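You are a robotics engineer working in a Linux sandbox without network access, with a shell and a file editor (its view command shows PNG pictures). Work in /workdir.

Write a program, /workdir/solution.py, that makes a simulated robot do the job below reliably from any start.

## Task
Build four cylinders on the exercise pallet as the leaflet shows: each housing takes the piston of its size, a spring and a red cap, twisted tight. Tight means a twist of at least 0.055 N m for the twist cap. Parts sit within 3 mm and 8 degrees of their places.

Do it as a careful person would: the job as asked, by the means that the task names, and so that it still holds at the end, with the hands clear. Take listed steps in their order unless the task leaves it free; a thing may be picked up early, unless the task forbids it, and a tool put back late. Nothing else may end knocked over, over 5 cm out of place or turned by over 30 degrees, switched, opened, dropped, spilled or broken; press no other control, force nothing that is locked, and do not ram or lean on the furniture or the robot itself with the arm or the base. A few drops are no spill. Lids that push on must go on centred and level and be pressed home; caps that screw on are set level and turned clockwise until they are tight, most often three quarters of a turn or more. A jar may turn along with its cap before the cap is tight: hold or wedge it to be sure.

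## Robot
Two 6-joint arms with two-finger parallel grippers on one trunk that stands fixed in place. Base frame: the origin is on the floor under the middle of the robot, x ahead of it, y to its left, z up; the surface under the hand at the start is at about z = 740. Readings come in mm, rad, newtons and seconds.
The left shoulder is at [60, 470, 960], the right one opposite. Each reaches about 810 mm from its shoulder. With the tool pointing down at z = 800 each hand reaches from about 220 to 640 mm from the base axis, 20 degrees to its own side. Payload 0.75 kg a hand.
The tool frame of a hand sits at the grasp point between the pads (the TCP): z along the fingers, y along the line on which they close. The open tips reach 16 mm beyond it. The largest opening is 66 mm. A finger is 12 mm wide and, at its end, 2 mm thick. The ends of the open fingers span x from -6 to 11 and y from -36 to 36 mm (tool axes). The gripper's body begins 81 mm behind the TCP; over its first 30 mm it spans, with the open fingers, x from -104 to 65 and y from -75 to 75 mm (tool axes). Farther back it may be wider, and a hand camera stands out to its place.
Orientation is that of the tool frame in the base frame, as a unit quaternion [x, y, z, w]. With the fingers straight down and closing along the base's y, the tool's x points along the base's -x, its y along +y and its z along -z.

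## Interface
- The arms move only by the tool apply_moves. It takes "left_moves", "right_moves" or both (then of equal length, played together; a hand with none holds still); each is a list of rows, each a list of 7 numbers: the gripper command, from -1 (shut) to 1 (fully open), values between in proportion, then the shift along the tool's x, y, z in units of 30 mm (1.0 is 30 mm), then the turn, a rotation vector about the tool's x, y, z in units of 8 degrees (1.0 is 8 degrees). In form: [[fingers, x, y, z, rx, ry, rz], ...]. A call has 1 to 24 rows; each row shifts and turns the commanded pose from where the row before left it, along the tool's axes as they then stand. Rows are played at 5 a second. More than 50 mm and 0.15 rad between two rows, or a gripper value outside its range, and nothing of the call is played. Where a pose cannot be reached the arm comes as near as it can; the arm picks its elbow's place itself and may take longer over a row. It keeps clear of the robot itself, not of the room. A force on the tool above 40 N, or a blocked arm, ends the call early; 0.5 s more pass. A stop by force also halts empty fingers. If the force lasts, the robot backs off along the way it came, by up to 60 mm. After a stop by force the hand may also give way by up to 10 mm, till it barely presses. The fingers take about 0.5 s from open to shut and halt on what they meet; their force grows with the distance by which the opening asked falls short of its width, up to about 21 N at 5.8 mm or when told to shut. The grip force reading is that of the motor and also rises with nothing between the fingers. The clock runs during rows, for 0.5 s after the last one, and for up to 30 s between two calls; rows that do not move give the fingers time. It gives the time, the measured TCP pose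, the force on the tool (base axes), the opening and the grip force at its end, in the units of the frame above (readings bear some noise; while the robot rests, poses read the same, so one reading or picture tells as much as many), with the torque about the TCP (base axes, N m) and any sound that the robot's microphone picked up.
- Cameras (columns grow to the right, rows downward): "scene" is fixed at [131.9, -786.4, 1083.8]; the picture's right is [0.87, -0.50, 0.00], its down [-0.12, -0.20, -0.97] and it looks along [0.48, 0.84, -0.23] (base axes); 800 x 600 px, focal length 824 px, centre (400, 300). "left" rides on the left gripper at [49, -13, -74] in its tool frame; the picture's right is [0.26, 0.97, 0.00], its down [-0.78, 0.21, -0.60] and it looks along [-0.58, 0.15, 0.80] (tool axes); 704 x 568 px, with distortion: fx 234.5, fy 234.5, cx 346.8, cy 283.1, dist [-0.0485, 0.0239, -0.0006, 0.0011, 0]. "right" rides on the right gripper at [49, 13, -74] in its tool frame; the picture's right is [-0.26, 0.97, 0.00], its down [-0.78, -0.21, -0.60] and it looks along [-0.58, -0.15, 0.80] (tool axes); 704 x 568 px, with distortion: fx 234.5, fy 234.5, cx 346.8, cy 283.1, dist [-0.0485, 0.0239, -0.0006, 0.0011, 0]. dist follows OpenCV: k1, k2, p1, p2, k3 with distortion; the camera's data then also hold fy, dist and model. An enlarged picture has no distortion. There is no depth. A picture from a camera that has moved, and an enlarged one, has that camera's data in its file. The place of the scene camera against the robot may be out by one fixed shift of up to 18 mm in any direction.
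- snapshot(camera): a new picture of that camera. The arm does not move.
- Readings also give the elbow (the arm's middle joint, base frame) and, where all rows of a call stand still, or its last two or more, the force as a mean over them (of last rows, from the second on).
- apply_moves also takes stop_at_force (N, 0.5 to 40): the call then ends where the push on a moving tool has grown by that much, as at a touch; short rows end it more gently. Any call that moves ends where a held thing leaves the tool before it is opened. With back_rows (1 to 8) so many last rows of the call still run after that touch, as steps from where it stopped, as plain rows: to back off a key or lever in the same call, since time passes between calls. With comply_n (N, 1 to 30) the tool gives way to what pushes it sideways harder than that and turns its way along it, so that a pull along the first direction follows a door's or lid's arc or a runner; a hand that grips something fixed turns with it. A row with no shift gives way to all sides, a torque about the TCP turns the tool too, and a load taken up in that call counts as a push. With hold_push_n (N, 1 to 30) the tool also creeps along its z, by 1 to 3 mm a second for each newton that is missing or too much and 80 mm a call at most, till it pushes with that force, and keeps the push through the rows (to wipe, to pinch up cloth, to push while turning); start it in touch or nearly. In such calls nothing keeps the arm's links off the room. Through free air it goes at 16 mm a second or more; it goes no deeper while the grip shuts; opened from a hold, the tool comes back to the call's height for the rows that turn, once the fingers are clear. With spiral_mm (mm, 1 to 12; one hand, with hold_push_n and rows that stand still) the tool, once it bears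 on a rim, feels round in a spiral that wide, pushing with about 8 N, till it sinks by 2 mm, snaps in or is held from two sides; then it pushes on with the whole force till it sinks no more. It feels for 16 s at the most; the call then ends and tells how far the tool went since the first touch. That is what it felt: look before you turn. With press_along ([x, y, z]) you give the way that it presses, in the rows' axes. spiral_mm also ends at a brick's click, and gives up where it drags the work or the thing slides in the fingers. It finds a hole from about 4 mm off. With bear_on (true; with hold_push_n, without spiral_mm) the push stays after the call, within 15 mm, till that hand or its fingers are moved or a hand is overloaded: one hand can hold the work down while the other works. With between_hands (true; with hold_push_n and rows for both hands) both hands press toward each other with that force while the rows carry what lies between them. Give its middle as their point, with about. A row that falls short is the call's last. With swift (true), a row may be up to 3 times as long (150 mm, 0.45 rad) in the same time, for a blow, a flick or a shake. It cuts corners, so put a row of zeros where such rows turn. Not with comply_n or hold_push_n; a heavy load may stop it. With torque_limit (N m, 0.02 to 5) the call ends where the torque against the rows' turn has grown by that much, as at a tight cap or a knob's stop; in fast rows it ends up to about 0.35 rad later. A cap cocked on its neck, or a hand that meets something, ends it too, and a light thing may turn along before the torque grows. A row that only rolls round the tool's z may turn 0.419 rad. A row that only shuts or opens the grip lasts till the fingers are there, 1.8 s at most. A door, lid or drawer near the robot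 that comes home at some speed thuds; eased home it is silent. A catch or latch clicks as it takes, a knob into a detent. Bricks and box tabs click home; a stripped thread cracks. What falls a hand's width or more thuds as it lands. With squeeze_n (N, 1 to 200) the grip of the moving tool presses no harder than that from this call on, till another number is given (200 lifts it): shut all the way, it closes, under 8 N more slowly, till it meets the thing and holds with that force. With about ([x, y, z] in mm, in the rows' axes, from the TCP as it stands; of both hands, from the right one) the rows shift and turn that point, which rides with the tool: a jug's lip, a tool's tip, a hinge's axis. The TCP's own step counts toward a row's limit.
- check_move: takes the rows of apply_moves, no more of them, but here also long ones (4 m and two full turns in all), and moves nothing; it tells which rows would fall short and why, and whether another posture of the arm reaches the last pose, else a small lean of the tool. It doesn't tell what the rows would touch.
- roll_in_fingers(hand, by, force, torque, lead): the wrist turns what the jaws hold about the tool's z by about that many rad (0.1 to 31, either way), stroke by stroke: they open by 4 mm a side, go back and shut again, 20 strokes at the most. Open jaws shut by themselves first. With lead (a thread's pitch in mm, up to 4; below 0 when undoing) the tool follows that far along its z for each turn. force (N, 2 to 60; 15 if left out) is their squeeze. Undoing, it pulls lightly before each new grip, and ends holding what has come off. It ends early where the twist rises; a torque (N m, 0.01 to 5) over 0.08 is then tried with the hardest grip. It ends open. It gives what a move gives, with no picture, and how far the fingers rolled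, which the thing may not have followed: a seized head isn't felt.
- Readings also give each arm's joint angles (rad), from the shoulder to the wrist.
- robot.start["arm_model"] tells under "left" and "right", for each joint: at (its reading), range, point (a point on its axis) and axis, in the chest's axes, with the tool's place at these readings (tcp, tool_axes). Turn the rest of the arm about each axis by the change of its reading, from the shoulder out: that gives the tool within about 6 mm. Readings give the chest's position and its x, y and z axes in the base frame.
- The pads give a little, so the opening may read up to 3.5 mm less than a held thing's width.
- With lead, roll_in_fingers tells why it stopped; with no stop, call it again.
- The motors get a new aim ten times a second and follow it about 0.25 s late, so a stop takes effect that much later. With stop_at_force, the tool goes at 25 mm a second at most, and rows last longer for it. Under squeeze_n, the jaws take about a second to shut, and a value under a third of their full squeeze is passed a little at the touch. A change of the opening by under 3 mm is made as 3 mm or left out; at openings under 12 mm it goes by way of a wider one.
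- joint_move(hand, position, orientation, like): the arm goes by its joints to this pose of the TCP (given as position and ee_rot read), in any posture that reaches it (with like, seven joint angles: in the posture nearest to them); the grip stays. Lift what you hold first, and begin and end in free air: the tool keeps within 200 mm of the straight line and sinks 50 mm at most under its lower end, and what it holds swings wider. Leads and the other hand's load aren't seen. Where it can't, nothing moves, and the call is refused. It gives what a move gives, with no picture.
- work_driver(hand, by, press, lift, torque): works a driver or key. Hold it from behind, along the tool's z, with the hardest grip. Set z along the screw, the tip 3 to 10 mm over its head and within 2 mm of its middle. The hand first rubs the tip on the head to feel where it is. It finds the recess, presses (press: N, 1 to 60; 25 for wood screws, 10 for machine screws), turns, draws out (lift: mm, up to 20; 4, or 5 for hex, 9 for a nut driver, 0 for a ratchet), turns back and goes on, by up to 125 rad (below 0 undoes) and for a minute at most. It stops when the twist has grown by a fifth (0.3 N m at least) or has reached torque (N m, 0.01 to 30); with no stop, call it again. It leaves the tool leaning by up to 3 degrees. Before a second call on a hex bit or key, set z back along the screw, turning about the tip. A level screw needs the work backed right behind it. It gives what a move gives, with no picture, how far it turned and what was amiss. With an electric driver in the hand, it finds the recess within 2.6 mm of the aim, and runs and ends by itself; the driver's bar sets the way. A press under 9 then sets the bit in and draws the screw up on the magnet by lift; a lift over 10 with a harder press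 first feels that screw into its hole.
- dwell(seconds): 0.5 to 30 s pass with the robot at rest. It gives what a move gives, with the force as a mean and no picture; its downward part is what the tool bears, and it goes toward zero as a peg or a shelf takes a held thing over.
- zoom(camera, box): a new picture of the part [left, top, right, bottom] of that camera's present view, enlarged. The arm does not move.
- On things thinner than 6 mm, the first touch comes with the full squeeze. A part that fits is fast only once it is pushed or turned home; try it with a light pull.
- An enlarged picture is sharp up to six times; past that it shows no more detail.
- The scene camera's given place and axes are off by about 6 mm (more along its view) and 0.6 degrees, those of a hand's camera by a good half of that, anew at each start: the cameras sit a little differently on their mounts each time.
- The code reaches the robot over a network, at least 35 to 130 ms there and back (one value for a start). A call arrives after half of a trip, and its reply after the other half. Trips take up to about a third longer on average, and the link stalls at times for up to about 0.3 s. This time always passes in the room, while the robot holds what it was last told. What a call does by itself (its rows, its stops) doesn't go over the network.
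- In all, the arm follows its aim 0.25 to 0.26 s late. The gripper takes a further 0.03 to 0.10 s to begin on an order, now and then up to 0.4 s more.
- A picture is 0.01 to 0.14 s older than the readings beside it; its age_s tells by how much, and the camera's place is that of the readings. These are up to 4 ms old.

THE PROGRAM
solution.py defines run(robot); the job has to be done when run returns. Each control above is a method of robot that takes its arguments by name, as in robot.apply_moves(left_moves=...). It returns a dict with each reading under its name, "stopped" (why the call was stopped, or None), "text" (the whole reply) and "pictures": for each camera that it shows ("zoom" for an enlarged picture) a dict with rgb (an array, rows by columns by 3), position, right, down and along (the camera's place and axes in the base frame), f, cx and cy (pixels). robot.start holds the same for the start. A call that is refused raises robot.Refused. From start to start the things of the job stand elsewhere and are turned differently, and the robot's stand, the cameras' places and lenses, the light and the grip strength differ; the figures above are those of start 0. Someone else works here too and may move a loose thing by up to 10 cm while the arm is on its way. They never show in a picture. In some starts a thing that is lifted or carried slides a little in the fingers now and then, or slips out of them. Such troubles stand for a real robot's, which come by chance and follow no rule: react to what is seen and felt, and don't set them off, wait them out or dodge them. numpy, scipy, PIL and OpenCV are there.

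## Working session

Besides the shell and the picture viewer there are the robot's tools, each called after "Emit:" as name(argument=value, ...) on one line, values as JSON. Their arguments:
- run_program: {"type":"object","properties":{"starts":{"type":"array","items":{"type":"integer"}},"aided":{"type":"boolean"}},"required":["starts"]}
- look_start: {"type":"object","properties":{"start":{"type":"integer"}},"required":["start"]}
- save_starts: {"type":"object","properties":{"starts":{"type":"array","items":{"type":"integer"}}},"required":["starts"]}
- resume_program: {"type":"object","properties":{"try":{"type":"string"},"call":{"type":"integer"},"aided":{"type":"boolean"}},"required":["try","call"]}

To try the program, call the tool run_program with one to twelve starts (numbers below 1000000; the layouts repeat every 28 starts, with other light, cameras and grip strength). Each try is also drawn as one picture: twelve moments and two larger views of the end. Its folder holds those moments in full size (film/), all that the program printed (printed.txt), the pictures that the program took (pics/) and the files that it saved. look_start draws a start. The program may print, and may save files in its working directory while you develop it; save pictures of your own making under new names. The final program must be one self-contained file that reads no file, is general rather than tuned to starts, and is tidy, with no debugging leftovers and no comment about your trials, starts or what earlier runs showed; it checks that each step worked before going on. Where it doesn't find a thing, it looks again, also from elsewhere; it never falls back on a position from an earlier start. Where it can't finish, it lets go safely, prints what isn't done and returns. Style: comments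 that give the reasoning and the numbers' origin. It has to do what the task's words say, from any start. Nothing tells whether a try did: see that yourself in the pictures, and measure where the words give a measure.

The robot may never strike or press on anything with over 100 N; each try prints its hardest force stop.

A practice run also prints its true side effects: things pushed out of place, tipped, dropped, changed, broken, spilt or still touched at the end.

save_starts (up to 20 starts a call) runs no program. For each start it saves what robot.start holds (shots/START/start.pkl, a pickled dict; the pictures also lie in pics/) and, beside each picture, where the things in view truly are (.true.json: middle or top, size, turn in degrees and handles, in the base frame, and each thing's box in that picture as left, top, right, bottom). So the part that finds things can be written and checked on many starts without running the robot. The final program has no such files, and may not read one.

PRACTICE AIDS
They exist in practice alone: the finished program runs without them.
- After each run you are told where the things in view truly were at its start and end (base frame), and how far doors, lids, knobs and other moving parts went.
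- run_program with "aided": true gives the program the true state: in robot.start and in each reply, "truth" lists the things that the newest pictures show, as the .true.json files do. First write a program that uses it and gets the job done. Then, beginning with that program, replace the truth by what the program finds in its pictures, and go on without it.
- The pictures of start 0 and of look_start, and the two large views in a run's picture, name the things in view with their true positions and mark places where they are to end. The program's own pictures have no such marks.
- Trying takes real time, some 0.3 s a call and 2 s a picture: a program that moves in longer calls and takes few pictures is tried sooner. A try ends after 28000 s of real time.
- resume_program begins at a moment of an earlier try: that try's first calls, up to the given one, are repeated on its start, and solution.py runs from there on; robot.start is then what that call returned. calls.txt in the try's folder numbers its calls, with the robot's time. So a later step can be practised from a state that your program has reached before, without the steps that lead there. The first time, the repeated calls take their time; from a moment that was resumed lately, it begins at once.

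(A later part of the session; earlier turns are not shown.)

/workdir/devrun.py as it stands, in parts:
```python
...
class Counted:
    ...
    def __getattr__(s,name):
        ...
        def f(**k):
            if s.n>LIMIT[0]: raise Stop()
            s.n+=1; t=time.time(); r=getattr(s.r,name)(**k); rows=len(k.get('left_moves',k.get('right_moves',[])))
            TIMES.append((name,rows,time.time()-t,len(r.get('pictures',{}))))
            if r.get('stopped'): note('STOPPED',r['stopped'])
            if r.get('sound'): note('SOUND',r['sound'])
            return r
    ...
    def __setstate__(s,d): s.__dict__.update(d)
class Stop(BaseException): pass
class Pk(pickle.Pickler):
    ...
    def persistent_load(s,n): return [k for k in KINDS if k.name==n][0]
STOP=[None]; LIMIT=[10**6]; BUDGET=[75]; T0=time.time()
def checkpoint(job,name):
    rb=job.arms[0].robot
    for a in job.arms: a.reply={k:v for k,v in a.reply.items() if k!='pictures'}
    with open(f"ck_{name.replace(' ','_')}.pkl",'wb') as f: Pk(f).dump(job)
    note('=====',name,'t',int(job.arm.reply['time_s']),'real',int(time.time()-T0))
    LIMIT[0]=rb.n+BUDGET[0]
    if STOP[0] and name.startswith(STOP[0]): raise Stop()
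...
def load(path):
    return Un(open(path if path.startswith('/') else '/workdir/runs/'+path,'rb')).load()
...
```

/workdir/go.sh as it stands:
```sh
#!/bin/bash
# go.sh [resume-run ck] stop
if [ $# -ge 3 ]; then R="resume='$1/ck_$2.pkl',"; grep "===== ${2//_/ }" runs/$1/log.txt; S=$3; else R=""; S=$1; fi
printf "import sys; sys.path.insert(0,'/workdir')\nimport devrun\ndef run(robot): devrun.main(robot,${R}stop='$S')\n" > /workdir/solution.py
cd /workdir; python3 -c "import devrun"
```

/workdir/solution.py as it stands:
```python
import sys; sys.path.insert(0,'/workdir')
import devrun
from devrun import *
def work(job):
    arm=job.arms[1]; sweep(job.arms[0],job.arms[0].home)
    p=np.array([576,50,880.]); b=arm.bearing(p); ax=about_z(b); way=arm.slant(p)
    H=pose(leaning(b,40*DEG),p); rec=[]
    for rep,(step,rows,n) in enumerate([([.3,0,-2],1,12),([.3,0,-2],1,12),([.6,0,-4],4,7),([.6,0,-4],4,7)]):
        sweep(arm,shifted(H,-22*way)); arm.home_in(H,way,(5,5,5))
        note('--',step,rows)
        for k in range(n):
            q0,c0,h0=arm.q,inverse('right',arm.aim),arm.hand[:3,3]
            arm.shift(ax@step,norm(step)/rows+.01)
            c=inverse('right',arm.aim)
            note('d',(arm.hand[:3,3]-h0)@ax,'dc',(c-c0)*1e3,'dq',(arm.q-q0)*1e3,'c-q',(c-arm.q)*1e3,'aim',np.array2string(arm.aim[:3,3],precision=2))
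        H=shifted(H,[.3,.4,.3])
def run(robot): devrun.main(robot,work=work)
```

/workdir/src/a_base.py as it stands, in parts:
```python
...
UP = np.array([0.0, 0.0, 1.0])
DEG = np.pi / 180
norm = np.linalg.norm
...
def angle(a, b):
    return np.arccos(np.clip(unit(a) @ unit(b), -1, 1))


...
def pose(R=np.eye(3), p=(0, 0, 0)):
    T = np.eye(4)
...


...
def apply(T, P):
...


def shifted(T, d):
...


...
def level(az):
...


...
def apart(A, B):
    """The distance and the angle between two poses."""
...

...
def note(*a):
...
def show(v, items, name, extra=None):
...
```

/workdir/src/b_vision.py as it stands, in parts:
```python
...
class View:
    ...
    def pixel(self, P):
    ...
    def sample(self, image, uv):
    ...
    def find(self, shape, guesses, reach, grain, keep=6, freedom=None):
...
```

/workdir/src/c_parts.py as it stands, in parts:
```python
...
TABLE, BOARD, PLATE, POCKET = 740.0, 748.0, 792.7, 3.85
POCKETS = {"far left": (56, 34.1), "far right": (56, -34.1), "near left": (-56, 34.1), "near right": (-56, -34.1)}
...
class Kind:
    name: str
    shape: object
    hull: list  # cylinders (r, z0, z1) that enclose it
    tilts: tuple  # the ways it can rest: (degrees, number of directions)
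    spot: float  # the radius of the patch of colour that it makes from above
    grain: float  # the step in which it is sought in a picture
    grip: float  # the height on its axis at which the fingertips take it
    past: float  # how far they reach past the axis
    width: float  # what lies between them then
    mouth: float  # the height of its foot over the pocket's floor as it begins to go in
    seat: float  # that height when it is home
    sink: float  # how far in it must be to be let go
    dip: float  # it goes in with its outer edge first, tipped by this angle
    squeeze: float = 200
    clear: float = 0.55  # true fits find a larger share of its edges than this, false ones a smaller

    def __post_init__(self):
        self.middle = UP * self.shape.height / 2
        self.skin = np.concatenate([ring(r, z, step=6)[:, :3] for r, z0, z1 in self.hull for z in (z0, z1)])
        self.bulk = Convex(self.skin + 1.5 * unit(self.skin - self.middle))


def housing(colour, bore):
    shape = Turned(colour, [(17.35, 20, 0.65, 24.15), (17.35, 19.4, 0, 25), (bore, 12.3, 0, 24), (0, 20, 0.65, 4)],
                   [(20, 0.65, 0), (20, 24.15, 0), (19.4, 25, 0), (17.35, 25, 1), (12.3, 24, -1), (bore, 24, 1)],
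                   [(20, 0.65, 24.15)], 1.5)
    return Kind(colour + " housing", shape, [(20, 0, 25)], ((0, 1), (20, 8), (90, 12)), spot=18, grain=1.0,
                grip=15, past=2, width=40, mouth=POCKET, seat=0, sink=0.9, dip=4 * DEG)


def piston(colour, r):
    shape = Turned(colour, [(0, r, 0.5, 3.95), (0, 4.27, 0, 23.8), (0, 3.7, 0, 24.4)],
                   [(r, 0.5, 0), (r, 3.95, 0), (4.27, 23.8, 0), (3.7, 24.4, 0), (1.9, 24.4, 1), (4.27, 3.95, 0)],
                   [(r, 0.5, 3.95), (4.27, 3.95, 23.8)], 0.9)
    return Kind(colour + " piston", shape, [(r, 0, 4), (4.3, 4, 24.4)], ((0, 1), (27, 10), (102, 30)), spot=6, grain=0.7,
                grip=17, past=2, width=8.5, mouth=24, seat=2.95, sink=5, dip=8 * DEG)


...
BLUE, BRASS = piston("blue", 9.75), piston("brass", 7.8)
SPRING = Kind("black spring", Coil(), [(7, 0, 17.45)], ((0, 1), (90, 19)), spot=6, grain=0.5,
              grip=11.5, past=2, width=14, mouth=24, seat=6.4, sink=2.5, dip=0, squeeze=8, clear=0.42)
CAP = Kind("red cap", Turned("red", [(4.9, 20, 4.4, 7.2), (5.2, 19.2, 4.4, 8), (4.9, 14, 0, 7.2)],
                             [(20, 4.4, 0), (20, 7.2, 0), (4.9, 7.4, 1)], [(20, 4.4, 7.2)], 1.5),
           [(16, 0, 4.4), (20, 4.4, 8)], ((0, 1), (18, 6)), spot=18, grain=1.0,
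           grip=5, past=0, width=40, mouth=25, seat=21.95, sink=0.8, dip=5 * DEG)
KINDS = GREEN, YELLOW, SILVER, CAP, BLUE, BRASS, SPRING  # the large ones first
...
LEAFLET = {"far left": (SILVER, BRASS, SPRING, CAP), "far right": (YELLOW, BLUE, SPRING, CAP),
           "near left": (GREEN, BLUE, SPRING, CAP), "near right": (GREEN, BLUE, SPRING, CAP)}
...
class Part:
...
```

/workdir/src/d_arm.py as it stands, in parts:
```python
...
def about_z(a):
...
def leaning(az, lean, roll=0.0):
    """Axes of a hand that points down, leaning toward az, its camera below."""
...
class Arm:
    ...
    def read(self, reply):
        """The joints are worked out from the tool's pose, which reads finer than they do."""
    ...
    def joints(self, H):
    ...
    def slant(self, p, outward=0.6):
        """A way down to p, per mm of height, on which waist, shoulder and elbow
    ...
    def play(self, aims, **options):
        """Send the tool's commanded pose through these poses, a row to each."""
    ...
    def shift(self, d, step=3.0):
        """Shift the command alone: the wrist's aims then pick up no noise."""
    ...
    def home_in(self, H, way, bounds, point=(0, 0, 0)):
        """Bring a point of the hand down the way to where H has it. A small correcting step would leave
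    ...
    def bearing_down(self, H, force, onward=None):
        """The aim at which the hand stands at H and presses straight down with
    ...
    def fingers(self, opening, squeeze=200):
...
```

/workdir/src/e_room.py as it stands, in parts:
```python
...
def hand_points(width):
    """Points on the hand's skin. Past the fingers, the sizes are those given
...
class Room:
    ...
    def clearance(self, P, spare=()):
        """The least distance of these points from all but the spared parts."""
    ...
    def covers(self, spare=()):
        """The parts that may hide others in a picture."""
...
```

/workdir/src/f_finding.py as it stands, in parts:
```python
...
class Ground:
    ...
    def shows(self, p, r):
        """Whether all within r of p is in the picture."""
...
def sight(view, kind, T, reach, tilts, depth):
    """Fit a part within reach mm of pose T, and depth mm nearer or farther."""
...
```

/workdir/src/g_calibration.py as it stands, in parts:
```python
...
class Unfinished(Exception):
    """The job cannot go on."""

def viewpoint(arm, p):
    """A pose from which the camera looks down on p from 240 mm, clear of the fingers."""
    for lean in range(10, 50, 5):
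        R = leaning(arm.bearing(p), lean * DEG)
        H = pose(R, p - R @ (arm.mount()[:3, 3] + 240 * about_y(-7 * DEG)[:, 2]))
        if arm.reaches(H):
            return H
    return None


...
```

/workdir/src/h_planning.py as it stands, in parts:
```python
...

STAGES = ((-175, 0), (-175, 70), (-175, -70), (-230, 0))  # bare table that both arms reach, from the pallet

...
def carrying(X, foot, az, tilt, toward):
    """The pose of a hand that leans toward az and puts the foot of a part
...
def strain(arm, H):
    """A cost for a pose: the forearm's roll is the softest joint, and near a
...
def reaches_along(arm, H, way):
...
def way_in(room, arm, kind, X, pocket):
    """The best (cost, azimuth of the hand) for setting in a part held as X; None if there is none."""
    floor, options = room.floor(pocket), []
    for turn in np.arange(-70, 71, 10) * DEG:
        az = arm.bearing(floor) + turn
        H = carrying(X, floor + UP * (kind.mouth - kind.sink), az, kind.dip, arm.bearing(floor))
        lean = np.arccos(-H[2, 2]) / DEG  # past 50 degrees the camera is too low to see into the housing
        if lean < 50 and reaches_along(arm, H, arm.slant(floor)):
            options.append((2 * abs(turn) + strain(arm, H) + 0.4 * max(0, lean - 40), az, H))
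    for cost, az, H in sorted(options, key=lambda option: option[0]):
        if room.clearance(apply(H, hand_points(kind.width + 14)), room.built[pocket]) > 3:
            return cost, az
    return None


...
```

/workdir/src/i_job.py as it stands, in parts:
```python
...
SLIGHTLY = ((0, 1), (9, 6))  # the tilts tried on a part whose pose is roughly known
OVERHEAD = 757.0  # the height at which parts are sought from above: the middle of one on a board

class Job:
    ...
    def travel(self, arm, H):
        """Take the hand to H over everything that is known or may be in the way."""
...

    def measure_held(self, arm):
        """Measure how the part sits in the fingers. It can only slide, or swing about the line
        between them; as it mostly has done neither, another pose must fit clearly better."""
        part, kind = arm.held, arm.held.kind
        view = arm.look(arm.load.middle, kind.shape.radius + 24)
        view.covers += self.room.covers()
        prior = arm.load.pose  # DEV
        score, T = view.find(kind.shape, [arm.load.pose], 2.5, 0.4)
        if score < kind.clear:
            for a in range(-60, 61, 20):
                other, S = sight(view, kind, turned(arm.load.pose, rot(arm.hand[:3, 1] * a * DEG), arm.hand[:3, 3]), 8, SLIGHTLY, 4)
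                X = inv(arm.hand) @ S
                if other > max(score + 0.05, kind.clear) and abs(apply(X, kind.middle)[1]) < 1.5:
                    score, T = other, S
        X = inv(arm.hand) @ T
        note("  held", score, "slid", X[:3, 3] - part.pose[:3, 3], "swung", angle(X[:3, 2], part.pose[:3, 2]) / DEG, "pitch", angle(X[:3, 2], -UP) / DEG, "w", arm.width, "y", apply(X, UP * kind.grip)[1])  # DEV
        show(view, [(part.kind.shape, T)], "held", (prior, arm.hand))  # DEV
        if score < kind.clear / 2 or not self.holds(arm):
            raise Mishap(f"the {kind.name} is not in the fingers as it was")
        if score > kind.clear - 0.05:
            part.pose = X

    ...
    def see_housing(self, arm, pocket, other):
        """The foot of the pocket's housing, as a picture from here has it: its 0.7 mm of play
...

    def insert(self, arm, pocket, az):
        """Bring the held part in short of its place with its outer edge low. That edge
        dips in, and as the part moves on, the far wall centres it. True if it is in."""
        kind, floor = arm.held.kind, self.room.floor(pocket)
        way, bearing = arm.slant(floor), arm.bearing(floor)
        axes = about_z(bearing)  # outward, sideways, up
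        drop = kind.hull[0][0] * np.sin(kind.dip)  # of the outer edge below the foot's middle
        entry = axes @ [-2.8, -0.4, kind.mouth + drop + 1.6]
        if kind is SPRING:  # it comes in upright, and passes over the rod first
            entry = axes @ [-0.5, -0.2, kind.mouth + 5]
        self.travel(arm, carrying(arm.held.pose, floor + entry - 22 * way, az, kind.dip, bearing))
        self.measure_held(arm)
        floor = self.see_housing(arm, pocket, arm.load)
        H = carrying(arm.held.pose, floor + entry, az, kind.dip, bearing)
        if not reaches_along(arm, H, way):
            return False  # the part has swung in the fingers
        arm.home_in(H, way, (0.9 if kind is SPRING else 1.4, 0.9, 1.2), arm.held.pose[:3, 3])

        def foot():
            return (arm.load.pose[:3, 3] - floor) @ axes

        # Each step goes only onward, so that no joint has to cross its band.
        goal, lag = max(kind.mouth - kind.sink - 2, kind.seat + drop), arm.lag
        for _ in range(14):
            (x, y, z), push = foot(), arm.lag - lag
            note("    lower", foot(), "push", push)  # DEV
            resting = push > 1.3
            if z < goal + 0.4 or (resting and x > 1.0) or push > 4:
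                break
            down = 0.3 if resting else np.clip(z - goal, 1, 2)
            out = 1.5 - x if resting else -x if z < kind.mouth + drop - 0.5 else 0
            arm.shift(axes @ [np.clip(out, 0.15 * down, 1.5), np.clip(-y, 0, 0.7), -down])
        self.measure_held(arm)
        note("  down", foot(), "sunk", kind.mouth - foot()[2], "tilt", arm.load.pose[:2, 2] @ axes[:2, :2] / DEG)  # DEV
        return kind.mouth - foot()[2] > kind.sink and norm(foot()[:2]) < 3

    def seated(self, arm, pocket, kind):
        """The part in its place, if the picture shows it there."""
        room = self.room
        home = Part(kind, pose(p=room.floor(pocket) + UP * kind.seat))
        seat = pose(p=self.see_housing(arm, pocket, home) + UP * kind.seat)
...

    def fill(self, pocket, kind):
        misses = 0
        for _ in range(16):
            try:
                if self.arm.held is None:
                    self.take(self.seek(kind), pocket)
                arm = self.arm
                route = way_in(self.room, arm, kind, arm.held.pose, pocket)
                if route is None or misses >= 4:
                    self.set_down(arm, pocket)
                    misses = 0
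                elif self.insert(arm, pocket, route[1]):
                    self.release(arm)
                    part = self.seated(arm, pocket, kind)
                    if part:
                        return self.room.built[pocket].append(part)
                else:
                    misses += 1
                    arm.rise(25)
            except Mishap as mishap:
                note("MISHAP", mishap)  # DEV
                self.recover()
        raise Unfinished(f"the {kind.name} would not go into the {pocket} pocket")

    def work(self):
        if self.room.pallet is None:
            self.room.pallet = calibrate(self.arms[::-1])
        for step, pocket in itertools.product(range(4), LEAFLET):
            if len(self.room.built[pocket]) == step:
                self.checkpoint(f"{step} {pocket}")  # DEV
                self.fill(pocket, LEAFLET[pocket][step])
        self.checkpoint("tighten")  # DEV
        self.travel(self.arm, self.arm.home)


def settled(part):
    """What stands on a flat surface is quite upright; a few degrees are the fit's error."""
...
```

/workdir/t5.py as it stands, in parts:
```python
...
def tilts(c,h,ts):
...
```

```bash
cd /workdir; cat runs/031_start26/solution.py | cut -c1-240; cat runs/031_start26/printed.txt | cut -c1-200 | head -60; sed -n 111,130p exp.py | cut -c1-200
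```

```text
import sys; sys.path.insert(0,'/workdir')
from exp import *
def run(robot):
    rb,(arms,pal,obs,Th,X)=restore(robot,'022_start26/ck_cap.pkl'); A=arms['right']; L=arms['left']
    P=Th[:3,3]+UP*20.6; az=az_to(A,P)-15*DEG; d=slant(A,P); S=SHAPES['cap']
    H=hand_for(A,X,P+UP*7,az)
    go(A,shifted(A.hand,UP*60),step=8)
    go(A,shifted(H,-d*40+UP*10),'sweep'); go(A,shifted(H,-d*15))
    home_in(A,P+UP*7+A.hand[:3,3]-(A.hand@X)[:3,3],.7,1.5,8); tr(A,P)
    A.shift(-UP*11,2); rep(A,'down'); tr(A,P)
    A.shift(UP*3); A.fingers(50); rep(A,'open'); tr(A,P)
    go(A,shifted(A.hand,UP*20)); sc,T,v=see(A,'cap',pose(p=P+UP),6,tag='on'); tr(A,P)
    c=T[:3,3]+UP*8; az=az_to(A,c)
    for F,lim in ((12,0),(12,0),(12,0),(25,.02),(25,.04),(25,.06),(25,.08),(25,.11),(0,.02),(0,.04)):
        R=leaning(az+25*DEG,30*DEG); H=pose(R,c-R@[5.05,0,0]+UP*(F==0)*10); d=slant(A,c)
        A.opening=30
        go(A,shifted(H,-d*20),'sweep'); go(A,shifted(H,-d*10)); home_in(A,H[:3,3]+UP*2,1.5,2)
        A.play([pressed_aim(A,H,c,F*t) for t in (.1,.25,.5,.75,1,1,1)]); rep(A,'press %d %.2f'%(F,lim),H); tr(A,P)
        twist2(A,c,-50*DEG,F,H=H,**({'torque_limit':lim} if lim else {})); rep(A,'twist',H); tr(A,P)
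        print([k for k in A.reply if not k.startswith(('left','right','chest'))])
        H=A.hand
        A.play([pressed_aim(A,H,c,F*t*(not A.reply['stopped'])) for t in (.5,0)]+[pressed_aim(A,shifted(H,UP*z),c,0) for z in (8,16,16)])
        sc,T,v=see(A,'cap',T,6,tag='on')
   home 0 [ 1.54 -0.45 -0.58]
   home 1 [0.25 0.62 0.75]
      TRUE  housing [464.0, -1.0] yaw 148.0 tilt 0 z [789.0, 814.0] | cap [465.0, 1.0] yaw -91.0 tilt 3 z [814.0, 826.0] | REL 121
down #134 hand [463.28   1.13 819.34]  F [0.0, -0.2, 4.5] T [-0.17, 0.16, -0.09] w 38.2 20.9 
      TRUE  housing [464.0, 0.0] yaw 148.0 tilt 0 z [789.0, 814.0] | cap [466.0, 5.0] yaw -90.0 tilt 5 z [812.0, 824.0] | REL 122
open #137 hand [462.58   0.09 818.07]  F [-1.4, -2.0, 1.8] T [0.08, -0.08, 0.07] w 50.3 0.0 
      TRUE  housing [464.0, 0.0] yaw 148.0 tilt 0 z [789.0, 814.0] | cap [466.0, 5.0] yaw -90.0 tilt 4 z [812.0, 824.0] | REL 122
  see on cap 0.86 [462.13   0.29 814.61] d [1.59 4.93 4.35] axis [-1.59 -3.39]
      TRUE  housing [464.0, 0.0] yaw 148.0 tilt 0 z [789.0, 814.0] | cap [466.0, 5.0] yaw -90.0 tilt 4 z [812.0, 824.0] | REL 122
   home 0 [-1.16  0.66 -1.12]
press 12 0.00 #145 hand [463.55   1.18 823.12] miss [ 0.24 -3.33 -2.02] [-0.93 -0.83  0.79] F [-3.4, -2.8, 9.8] T [0.13, 0.0, -0.07] w 30.4 0.1 
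      TRUE  housing [464.0, -1.0] yaw 149.0 tilt 0 z [789.0, 814.0] | cap [466.0, 4.0] yaw -90.0 tilt 4 z [812.0, 823.0] | REL 121
twist #147 hand [466.63   0.7  822.54] miss [ 3.32 -3.81 -2.59] [  0.33   1.35 -51.26] F [-0.9, -3.8, 12.2] T [0.11, -0.01, 0.04] w 30.4 0.5 
      TRUE  housing [464.0, 1.0] yaw 136.0 tilt 0 z [789.0, 814.0] | cap [469.0, 7.0] yaw -126.0 tilt 4 z [812.0, 823.0] | REL 98
['stopped', 'text', 'time_s', 'truth', 'pictures']
  see on cap 0.83 [465.48   2.48 814.77] d [3.34 2.19 0.16] axis [-0.29 -0.1 ]
   home 0 [-1.91  0.99  2.28]
   home 1 [ 0.5  -0.32 -0.78]
press 12 0.00 #155 hand [463.95   0.55 822.35] miss [ 0.65 -3.96 -2.79] [-1.17 -0.87  0.73] F [-4.2, -3.8, 12.1] T [0.09, -0.11, -0.06] w 30.3 0.1 
      TRUE  housing [465.0, 1.0] yaw 136.0 tilt 0 z [789.0, 814.0] | cap [470.0, 7.0] yaw -125.0 tilt 5 z [812.0, 823.0] | REL 99
twist #157 hand [468.23  -1.59 822.16] miss [ 4.92 -6.09 -2.98] [  0.07   1.36 -50.85] F [-0.9, -5.0, 11.3] T [0.02, -0.11, 0.07] w 30.4 0.0 
      TRUE  housing [464.0, 1.0] yaw 131.0 tilt 0 z [789.0, 814.0] | cap [473.0, 3.0] yaw -165.0 tilt 5 z [811.0, 824.0] | REL 64
['stopped', 'text', 'time_s', 'truth', 'pictures']
  see on cap 0.85 [468.6   -0.98 814.86] d [ 3.12 -3.47  0.09] axis [-0.23 -0.  ]
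   home 0 [ 0.33 -0.95 -1.51]
press 12 0.00 #164 hand [464.87  -0.05 822.71] miss [ 1.56 -4.55 -2.42] [-1.26 -1.08  1.  ] F [-4.7, -3.3, 10.7] T [0.06, -0.22, -0.05] w 30.3 0.0 
      TRUE  housing [465.0, 0.0] yaw 131.0 tilt 4 z [788.0, 817.0] | cap [475.0, 2.0] yaw -164.0 tilt 5 z [812.0, 825.0] | REL 65
twist #166 hand [469.71  -1.53 823.23] miss [ 6.4  -6.04 -1.91] [  0.14   0.86 -50.62] F [1.4, -2.2, 9.9] T [0.05, -0.11, 0.09] w 30.1 0.1 
      TRUE  housing [464.0, -1.0] yaw 128.0 tilt 3 z [788.0, 816.0] | cap [469.0, -4.0] yaw -174.0 tilt 4 z [813.0, 824.0] | REL 58
['stopped', 'text', 'time_s', 'truth', 'pictures']
  see on cap 0.35 [456.7  -11.59 818.83] d [-11.9  -10.61   3.96] axis [3.89 8.22]
   home 0 [-0.4  -0.99  0.2 ]
press 25 0.02 #173 hand [467.57  -6.75 814.23] miss [  4.26 -11.26 -10.91] [-3.15 -1.37  1.08] F [-2.4, -3.7, 20.5] T [0.07, 0.08, 0.01] w 32.3 4.4 
      TRUE  housing [464.0, 1.0] yaw 123.0 tilt 0 z [789.0, 814.0] | cap [476.0, -11.0] yaw -163.0 tilt 55 z [793.0, 844.0] | REL 74
STOP stopped in row 3 (right hand): the torque grew by the amount asked; the commanded pose is now the measured one
twist #175 hand [467.49  -8.4  816.82] miss [  4.18 -12.91  -8.31] [-2.59 -0.51 -4.7 ] F [-6.0, -6.3, 0.9] T [0.04, -0.14, 0.01] w 30.4 0.0 
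      TRUE  housing [464.0, 1.0] yaw 123.0 tilt 0 z [789.0, 814.0] | cap [482.0, -12.0] yaw -139.0 tilt 62 z [785.0, 836.0] | REL 98
['stopped', 'text', 'time_s', 'stopped in row 3 (right hand)', 'truth', 'pictures']
  see on cap 0.31 [458.62 -10.46 818.69] d [ 1.92  1.13 -0.13] axis [5.08 6.44]
   home 0 [0.86 1.2  0.18]
press 25 0.04 #182 hand [463.11   0.27 813.47] miss [ -0.2   -4.23 -11.67] [-2.82 -1.89  2.47] F [-4.8, -3.5, 23.7] T [-0.02, -0.33, -0.06] w 30.1 0.0 
      TRUE  housing [465.0, 0.0] yaw 123.0 tilt 2 z [788.0, 815.0] |
STOP stopped in row 3 (right hand): the torque grew by the amount asked; the commanded pose is now the measured one
twist #184 hand [463.9    0.53 815.6 ] miss [ 0.6  -3.98 -9.54] [-2.55 -2.15 -0.79] F [-6.3, -5.6, -0.1] T [0.04, -0.15, -0.01] w 30.3 0.1 
      TRUE  housing [465.0, 1.0] yaw 122.0 tilt 0 z [789.0, 814.0] |
['stopped', 'text', 'time_s', 'stopped in row 3 (right hand)', 'truth', 'pictures']
  see on cap 0.39 [459.17  -5.85 806.79] d [  0.55   4.61 -11.91] axis [2.83 6.52]
   home 0 [-2.35  0.79  0.27]
   home 1 [ 2.47 -0.25  0.99]
   home 2 [-2.07 -0.5  -1.15]
   home 3 [ 0.14  0.64 -0.7 ]
press 25 0.06 #194 hand [464.44   1.7  813.07] miss [  1.13  -2.81 -12.07] [-2.5  -1.43  2.36] F [1.0, 3.1, 26.0] T [-0.1, -0.16, 0.01] w 29.9 0.1 
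      TRUE  housing [465.0, -1.0] yaw 124.0 tilt 1 z [788.0, 814.0] |
STOP stopped in row 3 (right hand): the torque grew by the amount asked; the commanded pose is now the measured one
twist #196 hand [463.86   2.75 816.75] miss [ 0.56 -1.75 -8.38] [-2.34 -2.01  0.67] F [-5.6, -5.5, 0.4] T [0.06, -0.15, 0.02] w 30.3 0.1 
      TRUE  housing [465.0, 0.0] yaw 121.0 tilt 0 z [789.0, 814.0] |
['stopped', 'text', 'time_s', 'stopped in row 3 (right hand)', 'truth', 'pictures']
  see on cap 0.42 [463.74   1.14 801.03] d [ 4.57  6.99 -5.75] axis [-1.76  2.72]
   home 0 [-0.6   0.1  -0.43]
press 25 0.08 #203 hand [463.51   5.55 813.52] miss [  0.21   1.04 -11.62] [-1.53  0.46  0.23] F [-5.3, -4.6, 31.5] T [0.26, 0.53, -0.12] w 29.9 0.0 
def insert(arm,kind,X,P,az,find,enter,depth):
    """P: foot's final place; find(view covers)->P; enter: height over P where it starts to engage"""
    S=SHAPES[kind]; d=slant(arm,P)
    go(arm,shifted(hand_for(arm,X,P+UP*enter-d*40,az),UP*10),'sweep'); go(arm,hand_for(arm,X,P+UP*enter-d*28,az))
    to(arm,hand_for(arm,X,P+UP*enter-d*12,az)[:3,3],4)
    def measure(tag):
        nonlocal X,P
        v=arm.look(apply(arm.hand@X,[0,0,0]),48)
        sc,T,v=see(arm,kind,v.hand@X,6,tag=tag,v=v); X=inv(v.hand)@T
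        v.covers.append((S,T)); P=find(v,P); print('   off',T[:3,3]-P); return T[:3,3]-P
    def foot(): return (arm.hand@X)[:3,3]
    measure('hover')
    arm.shift(P+UP*enter-d*6-foot()); arm.shift(P+UP*enter-d*1-foot()); 
    for k in range(4):
        off=measure('enter')
        if norm(off[:2])<.8: break
        arm.shift(np.r_[-off[:2],min(0,enter-off[2])])
    arm.shift(UP*(enter-depth-off[2])); rep(arm,'down')
    off=measure('down')
    return X,P,off
```

```bash
cd /workdir; tail -n +3 runs/030_start26/solution.py | cut -c1-200; cat runs/030_start26/printed.txt | grep -v "home" | cut -c1-170 | head -40; grep -h "down\|enter\|off\|TRUE" runs/022_start26/printed.txt | tail -22 | cut -c1-170
```

```text
def run(robot):
    rb,(arms,pal,obs,Th,X)=restore(robot,'026_start26/ck_enter.pkl'); A=arms['right']; L=arms['left']
    P=Th[:3,3]+UP*20.6
    A.shift(-UP*11,2); rep(A,'down'); tr(A,P)
    A.shift(UP*3); A.fingers(50); rep(A,'open'); tr(A,P)
    T=A.hand@X
    go(A,shifted(A.hand,UP*20)); sc,T,v=see(A,'cap',pose(p=P+UP),6,tag='on'); tr(A,P)
    checkpoint('capon',rb,(arms,pal,obs,Th,T))
    c=T[:3,3]+UP*8; az=az_to(A,c)
    for F in (10,10,20,20,30,30):
        R=leaning(az+25*DEG,30*DEG); H=pose(R,c-R@[5.05,0,0]); d=slant(A,c)
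        A.opening=28
        go(A,shifted(H,-d*20),'sweep'); home_in(A,H[:3,3]+UP*2,1.2,2)
        A.play([pressed_aim(A,H,c,F*t) for t in (.1,.25,.5,.75,1,1,1)]); rep(A,'press %d'%F,H); tr(A,P)
        for k in range(2):
            twist2(A,c,-25*DEG,F,H=H); H=turned(H,about_z(-25*DEG),c); rep(A,'twist',H); tr(A,P)
        raw(A,c,40,'tw')
        A.play([pressed_aim(A,H,c,F*t) for t in (.5,0)]+[pressed_aim(A,shifted(H,UP*z),c,0) for z in (8,16,16)])
down #137 hand [461.63  -2.58 815.66]  F [-4.7, -4.3, 5.1] T [-0.22, 0.08, 0.06] w 38.4 21.3 
      TRUE  housing [465.0, 1.0] yaw 147.0 tilt 0 z [789.0, 814.0] | cap [465.0, 1.0] yaw -50.0 tilt 0 z [811.0, 819.0] | REL 163
open #140 hand [461.61  -2.79 815.83]  F [-3.1, -3.7, 0.4] T [0.12, -0.11, -0.09] w 50.3 0.1 
      TRUE  housing [465.0, 0.0] yaw 149.0 tilt 0 z [789.0, 814.0] | cap [465.0, 0.0] yaw -48.0 tilt 0 z [811.0, 819.0] | REL 163
  see on cap 0.86 [460.59  -4.65 811.07] d [0.9  0.7  0.43] axis [-0.22 -0.1 ]
      TRUE  housing [465.0, 0.0] yaw 149.0 tilt 0 z [789.0, 814.0] | cap [465.0, 0.0] yaw -48.0 tilt 0 z [811.0, 819.0] | REL 163
CHECKPOINT capon 144
press 10 #148 hand [463.15  -3.87 819.98] miss [ 1.37 -3.43 -1.62] [-0.6  -0.29  0.58] F [-4.9, -3.0, 10.8] T [0.02, 0.07, -0.02] w 28.6 0.2 
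      TRUE  housing [466.0, 0.0] yaw 149.0 tilt 0 z [789.0, 814.0] | cap [465.0, 0.0] yaw -48.0 tilt 0 z [810.0, 819.0] | REL 163
twist #150 hand [462.92  -3.17 819.35] miss [-0.53 -1.83 -2.25] [-0.02  0.2   0.32] F [0.1, 1.2, 11.8] T [-0.2, 0.23, 0.01] w 28.4 0.1 
      TRUE  housing [466.0, 1.0] yaw 148.0 tilt 0 z [789.0, 814.0] | cap [466.0, 1.0] yaw -72.0 tilt 0 z [810.0, 818.0] | REL 140
twist #152 hand [464.2   -3.04 820.16] miss [-0.38 -0.18 -1.44] [ 0.73  0.78 -0.64] F [-2.2, -4.2, 10.5] T [0.11, -0.09, 0.05] w 28.4 0.4 
      TRUE  housing [465.0, 1.0] yaw 147.0 tilt 0 z [789.0, 814.0] | cap [465.0, 1.0] yaw -92.0 tilt 0 z [810.0, 818.0] | REL 121
press 10 #160 hand [462.31  -4.75 819.72] miss [ 0.53 -4.31 -1.87] [-0.76 -0.53  0.66] F [-3.2, -2.5, 8.1] T [0.09, 0.05, -0.02] w 28.6 0.2 
      TRUE  housing [465.0, 0.0] yaw 147.0 tilt 0 z [789.0, 814.0] | cap [465.0, 0.0] yaw -91.0 tilt 0 z [810.0, 818.0] | REL 122
twist #162 hand [464.04  -3.5  819.9 ] miss [ 0.59 -2.16 -1.69] [-0.09 -0.01  0.1 ] F [1.8, 3.5, 9.3] T [-0.09, 0.17, 0.03] w 28.2 0.1 
      TRUE  housing [465.0, 1.0] yaw 138.0 tilt 0 z [789.0, 814.0] | cap [465.0, 1.0] yaw -105.0 tilt 0 z [810.0, 818.0] | REL 117
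twist #164 hand [467.07  -4.54 819.29] miss [ 2.49 -1.68 -2.31] [ 0.6   0.53 -0.59] F [-2.2, -4.4, 10.3] T [0.02, -0.16, 0.1] w 28.4 0.2 
      TRUE  housing [466.0, 0.0] yaw 131.0 tilt 0 z [789.0, 814.0] | cap [466.0, 0.0] yaw -112.0 tilt 0 z [810.0, 818.0] | REL 117
press 20 #174 hand [461.06  -1.92 818.54] miss [-0.72 -1.47 -3.05] [-1.38 -0.81  0.85] F [-0.7, 0.3, 21.5] T [-0.06, 0.45, 0.01] w 28.6 0.1 
      TRUE  housing [465.0, 0.0] yaw 132.0 tilt 1 z [788.0, 814.0] | cap [465.0, 0.0] yaw -111.0 tilt 1 z [810.0, 818.0] | REL 117
twist #176 hand [462.98  -2.98 818.7 ] miss [-0.47 -1.64 -2.9 ] [-0.4   0.03  0.21] F [2.2, 3.2, 20.9] T [-0.17, 0.23, 0.01] w 28.4 0.1 
      TRUE  housing [466.0, 1.0] yaw 126.0 tilt 0 z [789.0, 814.0] | cap [465.0, 1.0] yaw -116.0 tilt 0 z [810.0, 818.0] | REL 118
twist #178 hand [465.16  -4.69 818.05] miss [ 0.58 -1.84 -3.55] [ 0.95  1.74 -1.16] F [-0.6, -4.1, 21.1] T [-0.05, -0.15, 0.04] w 28.2 0.1 
      TRUE  housing [465.0, 0.0] yaw 114.0 tilt 1 z [788.0, 814.0] | cap [465.0, 0.0] yaw -128.0 tilt 1 z [809.0, 818.0] | REL 118
press 20 #185 hand [461.61  -2.39 819.91] miss [-0.17 -1.95 -1.69] [-1.28 -0.86  0.8 ] F [-5.2, -3.4, 21.1] T [0.08, 0.28, -0.04] w 28.4 0.3 
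      TRUE  housing [465.0, 0.0] yaw 115.0 tilt 1 z [788.0, 814.0] | cap [465.0, 0.0] yaw -127.0 tilt 1 z [810.0, 818.0] | REL 118
twist #187 hand [464.03  -3.51 818.85] miss [ 0.59 -2.17 -2.74] [-0.28  0.04  0.25] F [1.5, 0.0, 20.5] T [-0.13, 0.24, 0.05] w 28.4 0.2 
      TRUE  housing [466.0, 1.0] yaw 111.0 tilt 0 z [789.0, 814.0] | cap [466.0, 1.0] yaw -131.0 tilt 0 z [810.0, 818.0] | REL 118
twist #189 hand [466.54  -4.66 818.53] miss [ 1.96 -1.8  -3.07] [ 1.04  1.48 -1.02] F [-1.4, -4.1, 19.8] T [-0.12, -0.25, 0.14] w 28.2 0.0 
      TRUE  housing [465.0, 0.0] yaw 97.0 tilt 1 z [788.0, 814.0] | cap [466.0, 0.0] yaw -145.0 tilt 1 z [809.0, 818.0] | REL 118
press 30 #199 hand [462.71  -2.81 818.12] miss [ 0.93 -2.37 -3.48] [-2.15 -1.57  0.98] F [-3.4, -0.9, 30.6] T [0.22, 0.44, -0.1] w 28.2 0.0 
      TRUE  housing [464.0, 0.0] yaw 99.0 tilt 1 z [788.0, 814.0] | cap [464.0, 0.0] yaw -143.0 tilt 1 z [809.0, 818.0] | REL 118
twist #201 hand [464.62  -4.79 817.49] miss [ 1.17 -3.45 -4.1 ] [-0.58  0.21  0.09] F [1.6, -0.5, 35.9] T [-0.21, 0.34, 0.12] w 28.4 0.4 
      TRUE  housing [465.0, 2.0] yaw 89.0 tilt 0 z [788.0, 814.0] | cap [465.0, 2.0] yaw -154.0 tilt 0 z [810.0, 818.0] | REL 117
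STOP stopped in row 8 (right hand): the force on the tool passed its limit at 40 N (the readings are from after the stop); the commanded pose is now the measured one
twist #203 hand [465.33  -5.1  818.53] miss [ 0.75 -2.24 -3.07] [ 2.6   3.58 -0.13] F [-1.4, -0.2, 5.7] T [-0.12, 0.14, 0.02] w 29.2 1.5 
      TRUE  housing [465.0, 2.0] yaw 82.0 tilt 2 z [789.0, 815.0] | cap [465.0, 3.0] yaw -161.0 tilt 3 z [810.0, 820.0] | REL 117
press 30 #212 hand [460.49   0.14 818.28] miss [-1.29  0.58 -3.32] [-1.39 -1.94  1.18] F [-3.7, -2.3, 33.4] T [0.18, 0.5, -0.02] w 28.2 0.1 
      TRUE  housing [464.0, 0.0] yaw 85.0 tilt 1 z [788.0, 814.0] | cap [463.0, 0.0] yaw -157.0 tilt 1 z [809.0, 818.0] | REL 118
```

```bash
cd /workdir; cp -r src src_bak_044; python3 - <<'E'
import re
def sub(path,a,b,n=1):
    s=open(path).read(); assert s.count(a)>=1,(path,a); open(path,'w').write(s.replace(a,b) if n==0 else s.replace(a,b,n))
c='src/c_parts.py'
sub(c,'''    mouth: float  # the height of its foot over the pocket's floor as it begins to go in
    seat: float  # that height when it is home
    sink: float  # how far in it must be to be let go
    dip: float  # it goes in with its outer edge first, tipped by this angle
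''','''    short: float  # how far short of its place it comes down
    dip: float  # the angle by which it is tipped then: its far edge low, or below 0 its near edge
    # Heights of its foot over the pocket's floor:
    mouth: float  # as it begins to go in
    safe: float  # from which it may be let go
    goal: float  # to which the fingers take it
    seat: float  # when it is home
''')
sub(c,"grip=15, past=2, width=40, mouth=POCKET, seat=0, sink=0.9, dip=4 * DEG)","grip=15, past=2, width=40, short=2.8, dip=4 * DEG, mouth=POCKET, safe=2.95, goal=1.4, seat=0)")
sub(c,"grip=17, past=2, width=8.5, mouth=24, seat=2.95, sink=5, dip=8 * DEG)","grip=17, past=2, width=8.5, short=2.8, dip=8 * DEG, mouth=24, safe=19, goal=17, seat=2.95)")
sub(c,"grip=11.5, past=2, width=14, mouth=24, seat=6.4, sink=2.5, dip=0, squeeze=8, clear=0.42)","grip=11.5, past=2, width=14, short=0.5, dip=0, mouth=24, safe=21.5, goal=19.5, seat=6.4,\n              squeeze=8, clear=0.42)")
sub(c,"[(16, 0, 4.4), (20, 4.4, 8)], ((0, 1), (18, 6)), spot=18, grain=1.0,\n           grip=5, past=0, width=40, mouth=25, seat=21.95, sink=0.8, dip=5 * DEG)","[(15, 0, 4.4), (20, 4.4, 8)], ((0, 1), (18, 6)), spot=18, grain=1.0,\n           grip=5, past=0, width=40, short=2.0, dip=-5 * DEG, mouth=24, safe=23.6, goal=22.0, seat=21.95)")
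h='src/h_planning.py'
sub(h,"floor + UP * (kind.mouth - kind.sink), az","floor + UP * kind.safe, az")
open(h,'a').write('''

def strokes(room, arms, top):
    """The arm, and its poses 4 degrees apart, for turning the cap whose top is there
    by 52 degrees clockwise. A leaning fingertip bears with its lower corner."""
    options = []
    for arm, lean, turn in itertools.product(arms, range(15, 50, 5), range(-30, 31, 10)):
        axes = [leaning(arm.bearing(top) + (turn + a) * DEG, lean * DEG) for a in range(26, -27, -4)]
        poses = [pose(R, top - R @ [5.05, 0, 0]) for R in axes]
        if all(reaches_along(arm, H, arm.slant(top)) and room.clearance(apply(H, hand_points(SPREAD))[48:]) > 3 for H in poses[::13]):
            cost = max(strain(arm, H) for H in poses) + abs(turn * DEG) + abs(lean - 25) * DEG + arms.index(arm)
            options.append((cost, arm, poses))
    if not options:
        raise Unfinished("neither hand can twist a cap")
    return min(options, key=lambda option: option[0])[1:]
''')
sub(h,"STAGES = ","SPREAD = 28  # the fingers' opening on a cap's top, which leaves each 4 mm to its edge\nSTAGES = ")
g='src/g_calibration.py'
sub(g,'''def viewpoint(arm, p):
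    """A pose from which the camera looks down on p from 240 mm, clear of the fingers."""
    for lean in range(10, 50, 5):''','''def viewpoint(arm, p, distance=240, least_lean=10):
    """A pose from which the camera looks down on p, clear of the fingers."""
    for lean in range(least_lean, 50, 5):''')
sub(g,"+ 240 * about_y","+ distance * about_y")
f='src/f_finding.py'
open(f,'a').write('''

def wire_across(view, kind, T):
    """Whether a spring's wire runs across the rod of the piston at pose T. Down a bare rod
    the colour only fades; behind a wire it drops to nothing and comes back by half or more."""
    toward = np.arctan2(*(view.eye - T[:3, 3])[1::-1])
    P = np.array([[T[:3, 3] + 4.27 * level(toward + a) + z * UP for a in (-0.4, 0, 0.4)] for z in np.arange(23.4, 8, -0.25)])
    P = P[view.shows(P[:, 1])]
    if len(P) < 10:
        return False
    red, _, blue = np.log((view.sample(view.rgb, view.pixel(P)).mean(1) + 6) / (view.table + 6)).T
    tint = blue - red if kind is BLUE else red - blue
    sides = np.minimum(np.maximum.accumulate(tint), np.maximum.accumulate(tint[::-1])[::-1])
    return (sides - tint).max() > 0.3 * tint.max() > 0.1
''')
j='src/i_job.py'
s=open(j).read()
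a=s.index("    def insert(self"); b=s.index("    def fill(self")
s=s[:a]+'''    def insert(self, arm, pocket, az):
        """Bring the held part in short of its place with one edge low. That edge dips
        in, and as the part moves on, the wall that it meets centres it. True if it is in."""
        kind, floor = arm.held.kind, self.room.floor(pocket)
        way, bearing = arm.slant(floor), arm.bearing(floor)
        axes = about_z(bearing)  # outward, sideways, up
        drop = kind.hull[0][0] * np.sin(abs(kind.dip))  # of the low edge below the foot's middle
        # A spring comes in upright and passes over the rod first; a cap has to clear the housing's wall.
        entry = axes @ [-kind.short, -0.3, kind.mouth + drop + {SPRING: 5, CAP: 2.4}.get(kind, 1.6)]
        self.travel(arm, carrying(arm.held.pose, floor + entry - 22 * way, az, kind.dip, bearing))
        self.measure_held(arm)
        floor = self.see_housing(arm, pocket, arm.load)
        H = carrying(arm.held.pose, floor + entry, az, kind.dip, bearing)
        if not reaches_along(arm, H, way):
            return False  # the part has swung in the fingers
        arm.home_in(H, way, (0.9 if kind is SPRING else 1.4, 0.9, 1.2), arm.held.pose[:3, 3])

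        def foot():
            return (arm.load.pose[:3, 3] - floor) @ axes

        # Each step goes only onward, so that no joint has to cross its band. The arm also
        # sticks for a step in free air, so a halt counts as a touch only at the mouth.
        lag = arm.lag
        for _ in range(16):
            (x, y, z), push = foot(), arm.lag - lag
            note("    lower", foot(), "push", push)  # DEV
            resting = kind.dip and push > 1.3 and abs(z - kind.mouth) < drop + 0.3
            if z < kind.goal + 0.4 or push > 5 or (x > 1.0 if resting else z < kind.safe and push > 1.5):
                break
            down = 0.3 if resting else np.clip(z - kind.goal, 1, 2)
            out = 1.5 - x if resting else -x if z < kind.mouth + drop - 0.5 else 0
            arm.shift(axes @ [np.clip(out, 0.15 * down, 1.5), np.clip(-y, 0, 0.7), -down])
        self.measure_held(arm, sunk=kind.mouth - kind.safe > 2)
        note("  down", foot(), "spare", kind.safe - foot()[2], "tilt", arm.load.pose[:2, 2] @ axes[:2, :2] / DEG)  # DEV
        return foot()[2] < kind.safe and norm(foot()[:2]) < 4

    def at_home(self, arm, pocket, kind):
        """The part in its place, if the picture shows it there."""
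        built = self.room.built[pocket]
        home = Part(kind, pose(p=self.room.floor(pocket) + UP * kind.seat))
        floor = self.see_housing(arm, pocket, home)
        view = arm.look(home.middle, 40)
        view.covers += self.room.covers(built[1:])
        if kind in (SPRING, BLUE, BRASS):  # only the rod shows; if it stood too high, it would seem off centre
            rod = LEAFLET[pocket][1]
            seat = pose(p=floor + UP * rod.seat)
            score, T = view.find(rod.shape, [seat], 2, 0.3, freedom=2)
            good = score > 0.35 and apart(T, seat)[0] < 2.5 and (kind is rod or wire_across(view, rod, T))
            show(view, [(rod.shape, T)], "seated", seat)  # DEV
        else:
            seat = pose(p=floor + UP * kind.seat)
            score, T = sight(view, kind, seat, 5, ((0, 1), (6, 6)), 2)
            off = T[:3, 3] - seat[:3, 3]
            good = score > 0.4 and norm(off[:2]) < 2.5 and abs(off[2]) < 2 and angle(T[:3, 2], UP) < 2.5 * DEG
            show(view, [(kind.shape, T)], "seated", seat)  # DEV
        note(" seated?", kind.name, good, score, T[:3, 3] - seat[:3, 3], "tilt", angle(T[:3, 2], UP) / DEG)  # DEV
        return home if good else None

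    def seated(self, arm, pocket, kind):
        """Check on the part just let go, from two places if need be. If it is not home, it is loose again."""
        room, floor = self.room, self.room.floor(pocket)
        part = self.at_home(arm, pocket, kind)
        if part is None:
            self.travel(arm, viewpoint(arm, floor + 25 * UP, 140, 15))
            part = self.at_home(arm, pocket, kind)
        if part:
            room.built[pocket].append(part)
            return True
        view = arm.look(floor + UP * (kind.mouth + 8), 50)
        view.covers += room.covers()
        score, T = sight(view, kind, pose(p=floor + UP * kind.mouth), 14, SLIGHTLY + kind.tilts[1:], 5)
        note(" astray", score, T[:3, 3] - floor, "tilt", angle(T[:3, 2], UP) / DEG)  # DEV
        show(view, [(kind.shape, T)], "astray")  # DEV
        if score > kind.clear - 0.1:
            room.loose.append(Part(kind, T))
        else:
            self.last_seen[kind] = floor
        return False

    def tighten(self, pocket):
        """Turn the cap with both fingertips pressed on its top. A grip on its rim would turn the
        housing along; this way the housing is wedged against the pocket's floor."""
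        cap = self.room.built[pocket][-1]
        for stroke in range(3):
            top = apply(cap.pose, UP * CAP.shape.height)
            arm, poses = strokes(self.room, sorted(self.arms, key=lambda arm: arm is not self.arm), top)
            way, arm.opening = arm.slant(top), SPREAD
            self.travel(arm, shifted(poses[0], -22 * way))
            view = arm.look(cap.middle, 36)
            view.covers += self.room.covers(self.room.built[pocket])
            score, T = sight(view, CAP, cap.pose, 4, ((0, 1), (6, 6)), 2)
            note(" cap", arm.side, score, T[:3, 3] - cap.pose[:3, 3], "tilt", angle(T[:3, 2], UP) / DEG, "lean", np.arccos(-poses[0][2, 2]) / DEG)  # DEV
            show(view, [(CAP.shape, T)], "cap", cap.pose)  # DEV
            poses = [shifted(H, (apply(T, UP * CAP.shape.height) - top) * [1, 1, 0]) for H in poses]
            arm.home_in(shifted(poses[0], 2.5 * UP), way, (1.5, 1.5, 2))
            arm.play([arm.bearing_down(poses[0], PRESS * t) for t in (0.1, 0.25, 0.5, 0.75, 1, 1)])
            note("  press", apply(arm.hand, [5.05, 0, 0]) - apply(poses[0], [5.05, 0, 0]), np.array(arm.reply[arm.side + "_force"]), arm.reply[arm.side + "_ft_torque"])  # DEV
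            arm.play([arm.bearing_down(H, PRESS, onward) for H, onward in zip(poses, poses[1:])])
            note("  twist", apply(arm.hand, [5.05, 0, 0]) - apply(poses[0], [5.05, 0, 0]), np.array(arm.reply[arm.side + "_force"]), arm.reply[arm.side + "_ft_torque"])  # DEV
            H = arm.hand
            arm.play([arm.bearing_down(H, PRESS * t) for t in (0.5, 0)] + [arm.bearing_down(shifted(H, UP * z), 0) for z in (8, 16, 22)])
        self.tight.append(pocket)

'''+s[b:]
s=s.replace('''                    part = self.seated(arm, pocket, kind)
                    if part:
                        return self.room.built[pocket].append(part)
''','''                    if self.seated(arm, pocket, kind):
                        return
''')
s=s.replace('''                self.fill(pocket, LEAFLET[pocket][step])
        self.checkpoint("tighten")  # DEV
''','''                self.fill(pocket, LEAFLET[pocket][step])
            if step == 3 and pocket not in self.tight:
                self.checkpoint(f"4 {pocket}")  # DEV
                self.tighten(pocket)
        self.checkpoint("end")  # DEV
''')
s=s.replace("def measure_held(self, arm):","def measure_held(self, arm, sunk=False):")
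s=s.replace('''        score, T = view.find(kind.shape, [arm.load.pose], 2.5, 0.4)
''','''        score, T = view.find(kind.shape, [arm.load.pose], 2.5, 0.4)
        if sunk:  # with its foot hidden in the housing, the fit cannot tell its distance
            T = arm.load.pose
''')
s=s.replace("OVERHEAD = ","PRESS = 21.0  # N on a cap while it is turned\nOVERHEAD = ",1)
open(j,'w').write(s)
# truth logging in the harness
sub('devrun.py',"            if r.get('sound')","            if 'truth' in r and name=='zoom': TRUTH[0]=r['truth']\n            if r.get('sound')")
sub('devrun.py',"class Stop(","""TRUTH=[None]
_note=a_base.note
def true_line(near):
    T=TRUTH[0]
    if T is None: return ''
    things=T['things'] if isinstance(T,dict) else T
    D={t['name'].split()[-1]:t for t in things if norm(np.array(t['centre'][:2])-near[:2])<30}
    s=' '.join(f"{k}{np.array(t['centre'][:2],int)} t{t['tilt']} z{np.array(t['foot_top_z'],int)}" for k,t in D.items() if k in('cap','housing'))
    return s+(' yaw %d REL %d'%(D['housing']['yaw'],(D['cap']['yaw']-D['housing']['yaw'])%360) if 'cap' in D and 'housing' in D else '')
_look=Arm.look
def look(arm,point=None,half=None):
    v=_look(arm,point,half)
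    if point is not None and TRUTH[0] is not None and 800<point[2]<830:
        s=true_line(np.array(point))
        if 'REL' in s: note('      TRUE',s)
    return v
Arm.look=look
class Stop(""")
E
python3 - <<'E'
import sys; sys.path.insert(0,'/workdir')
from devrun import *
job=load('042_start17/ck_2_near_right.pkl')
P=hand_points(28); print(P[40:52])
for pk in POCKETS:
    top=job.room.floor(pk)+UP*30
    for arms in (job.arms,job.arms[::-1]):
        t=time.time(); arm,poses=strokes(job.room,arms,top); print(pk,arm.side,np.arccos(-poses[0][2,2])/DEG,arm.joints(poses[0]),arm.joints(poses[-1]),time.time()-t)
E
./go.sh 042_start17 2_near_right zzz
```

```text
[[ -2.1  16.7 -28. ]
 [ -2.1  28.6 -28. ]
 [-17.4  17.5 -36. ]
 [-17.4  32.3 -36. ]
 [ 12.   17.5 -36. ]
 [ 12.   32.3 -36. ]
 [ -2.7  17.5 -36. ]
 [ -2.7  32.3 -36. ]
 [-20.8  18.4 -46. ]
 [-20.8  37.  -46. ]
 [ 13.9  18.4 -46. ]
 [ 13.9  37.  -46. ]]
far left left 20.00000000000001 [-0.7  0.9  1.   0.3  0.9 -0.5] [-0.6  0.9  1.  -0.1  0.9  0.6] 0.1146543025970459
far left left 20.00000000000001 [-0.7  0.9  1.   0.3  0.9 -0.5] [-0.6  0.9  1.  -0.1  0.9  0.6] 0.11552238464355469
far right left 25.000000000000004 [-0.8  1.   0.7  0.3  1.  -0.5] [-0.7  1.   0.7 -0.2  1.   0.7] 0.09017443656921387
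far right left 25.000000000000004 [-0.8  1.   0.7  0.3  1.  -0.5] [-0.7  1.   0.7 -0.2  1.   0.7] 0.0927891731262207
near left left 15.000000000000018 [-0.8  0.6  1.4  0.2  0.8 -0.5] [-0.7  0.6  1.4 -0.1  0.8  0.7] 0.1126706600189209
near left right 45.00000000000001 [ 0.9  1.1  0.7  0.6  0.7 -0.9] [ 1.1  1.1  0.7 -0.6  0.7  0.9] 0.11430120468139648
near right left 15.000000000000018 [-0.9  0.8  1.1  0.2  0.9 -0.5] [-0.8  0.8  1.1 -0.1  0.9  0.6] 0.1575629711151123
near right right 25.000000000000004 [ 0.8  1.   0.7  0.3  1.  -0.6] [ 1.   1.   0.7 -0.2  1.   0.6] 0.15953946113586426
#494 ===== 2 near right t 629 real 457
```

```bash
cd /workdir; python3 - <<'E'
def sub(path,a,b):
    s=open(path).read(); assert a in s,(path,a); open(path,'w').write(s.replace(a,b,1))
h='src/h_planning.py'
sub(h,'''def strokes(room, arms, top):
    """The arm, and its poses 4 degrees apart, for turning the cap whose top is there
    by 52 degrees clockwise. A leaning fingertip bears with its lower corner."""
    options = []
''','''def strokes(room, arms, pocket):
    """The arm, and its poses 4 degrees apart, for turning this pocket's cap by 52 degrees
    clockwise. The first arm is preferred. A leaning fingertip bears with its lower corner."""
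    top, options = apply(room.built[pocket][-1].pose, UP * CAP.shape.height), []
''')
sub(h,"room.clearance(apply(H, hand_points(SPREAD))[48:]) > 3 for H in poses[::13]):","room.clearance(apply(H, hand_points(SPREAD)), room.built[pocket]) > 3\n               for H in (poses[0], poses[-1])):")
sub(h,"+ arms.index(arm)","+ 1.5 * arms.index(arm)")
sub('src/i_job.py',"is not self.arm), top)","is not self.arm), pocket)")
sub('devrun.py',"BUDGET=[75]","BUDGET=[110]")
E
./go.sh 042_start17 2_near_right zzz
```

```text
#494 ===== 2 near right t 629 real 457
```

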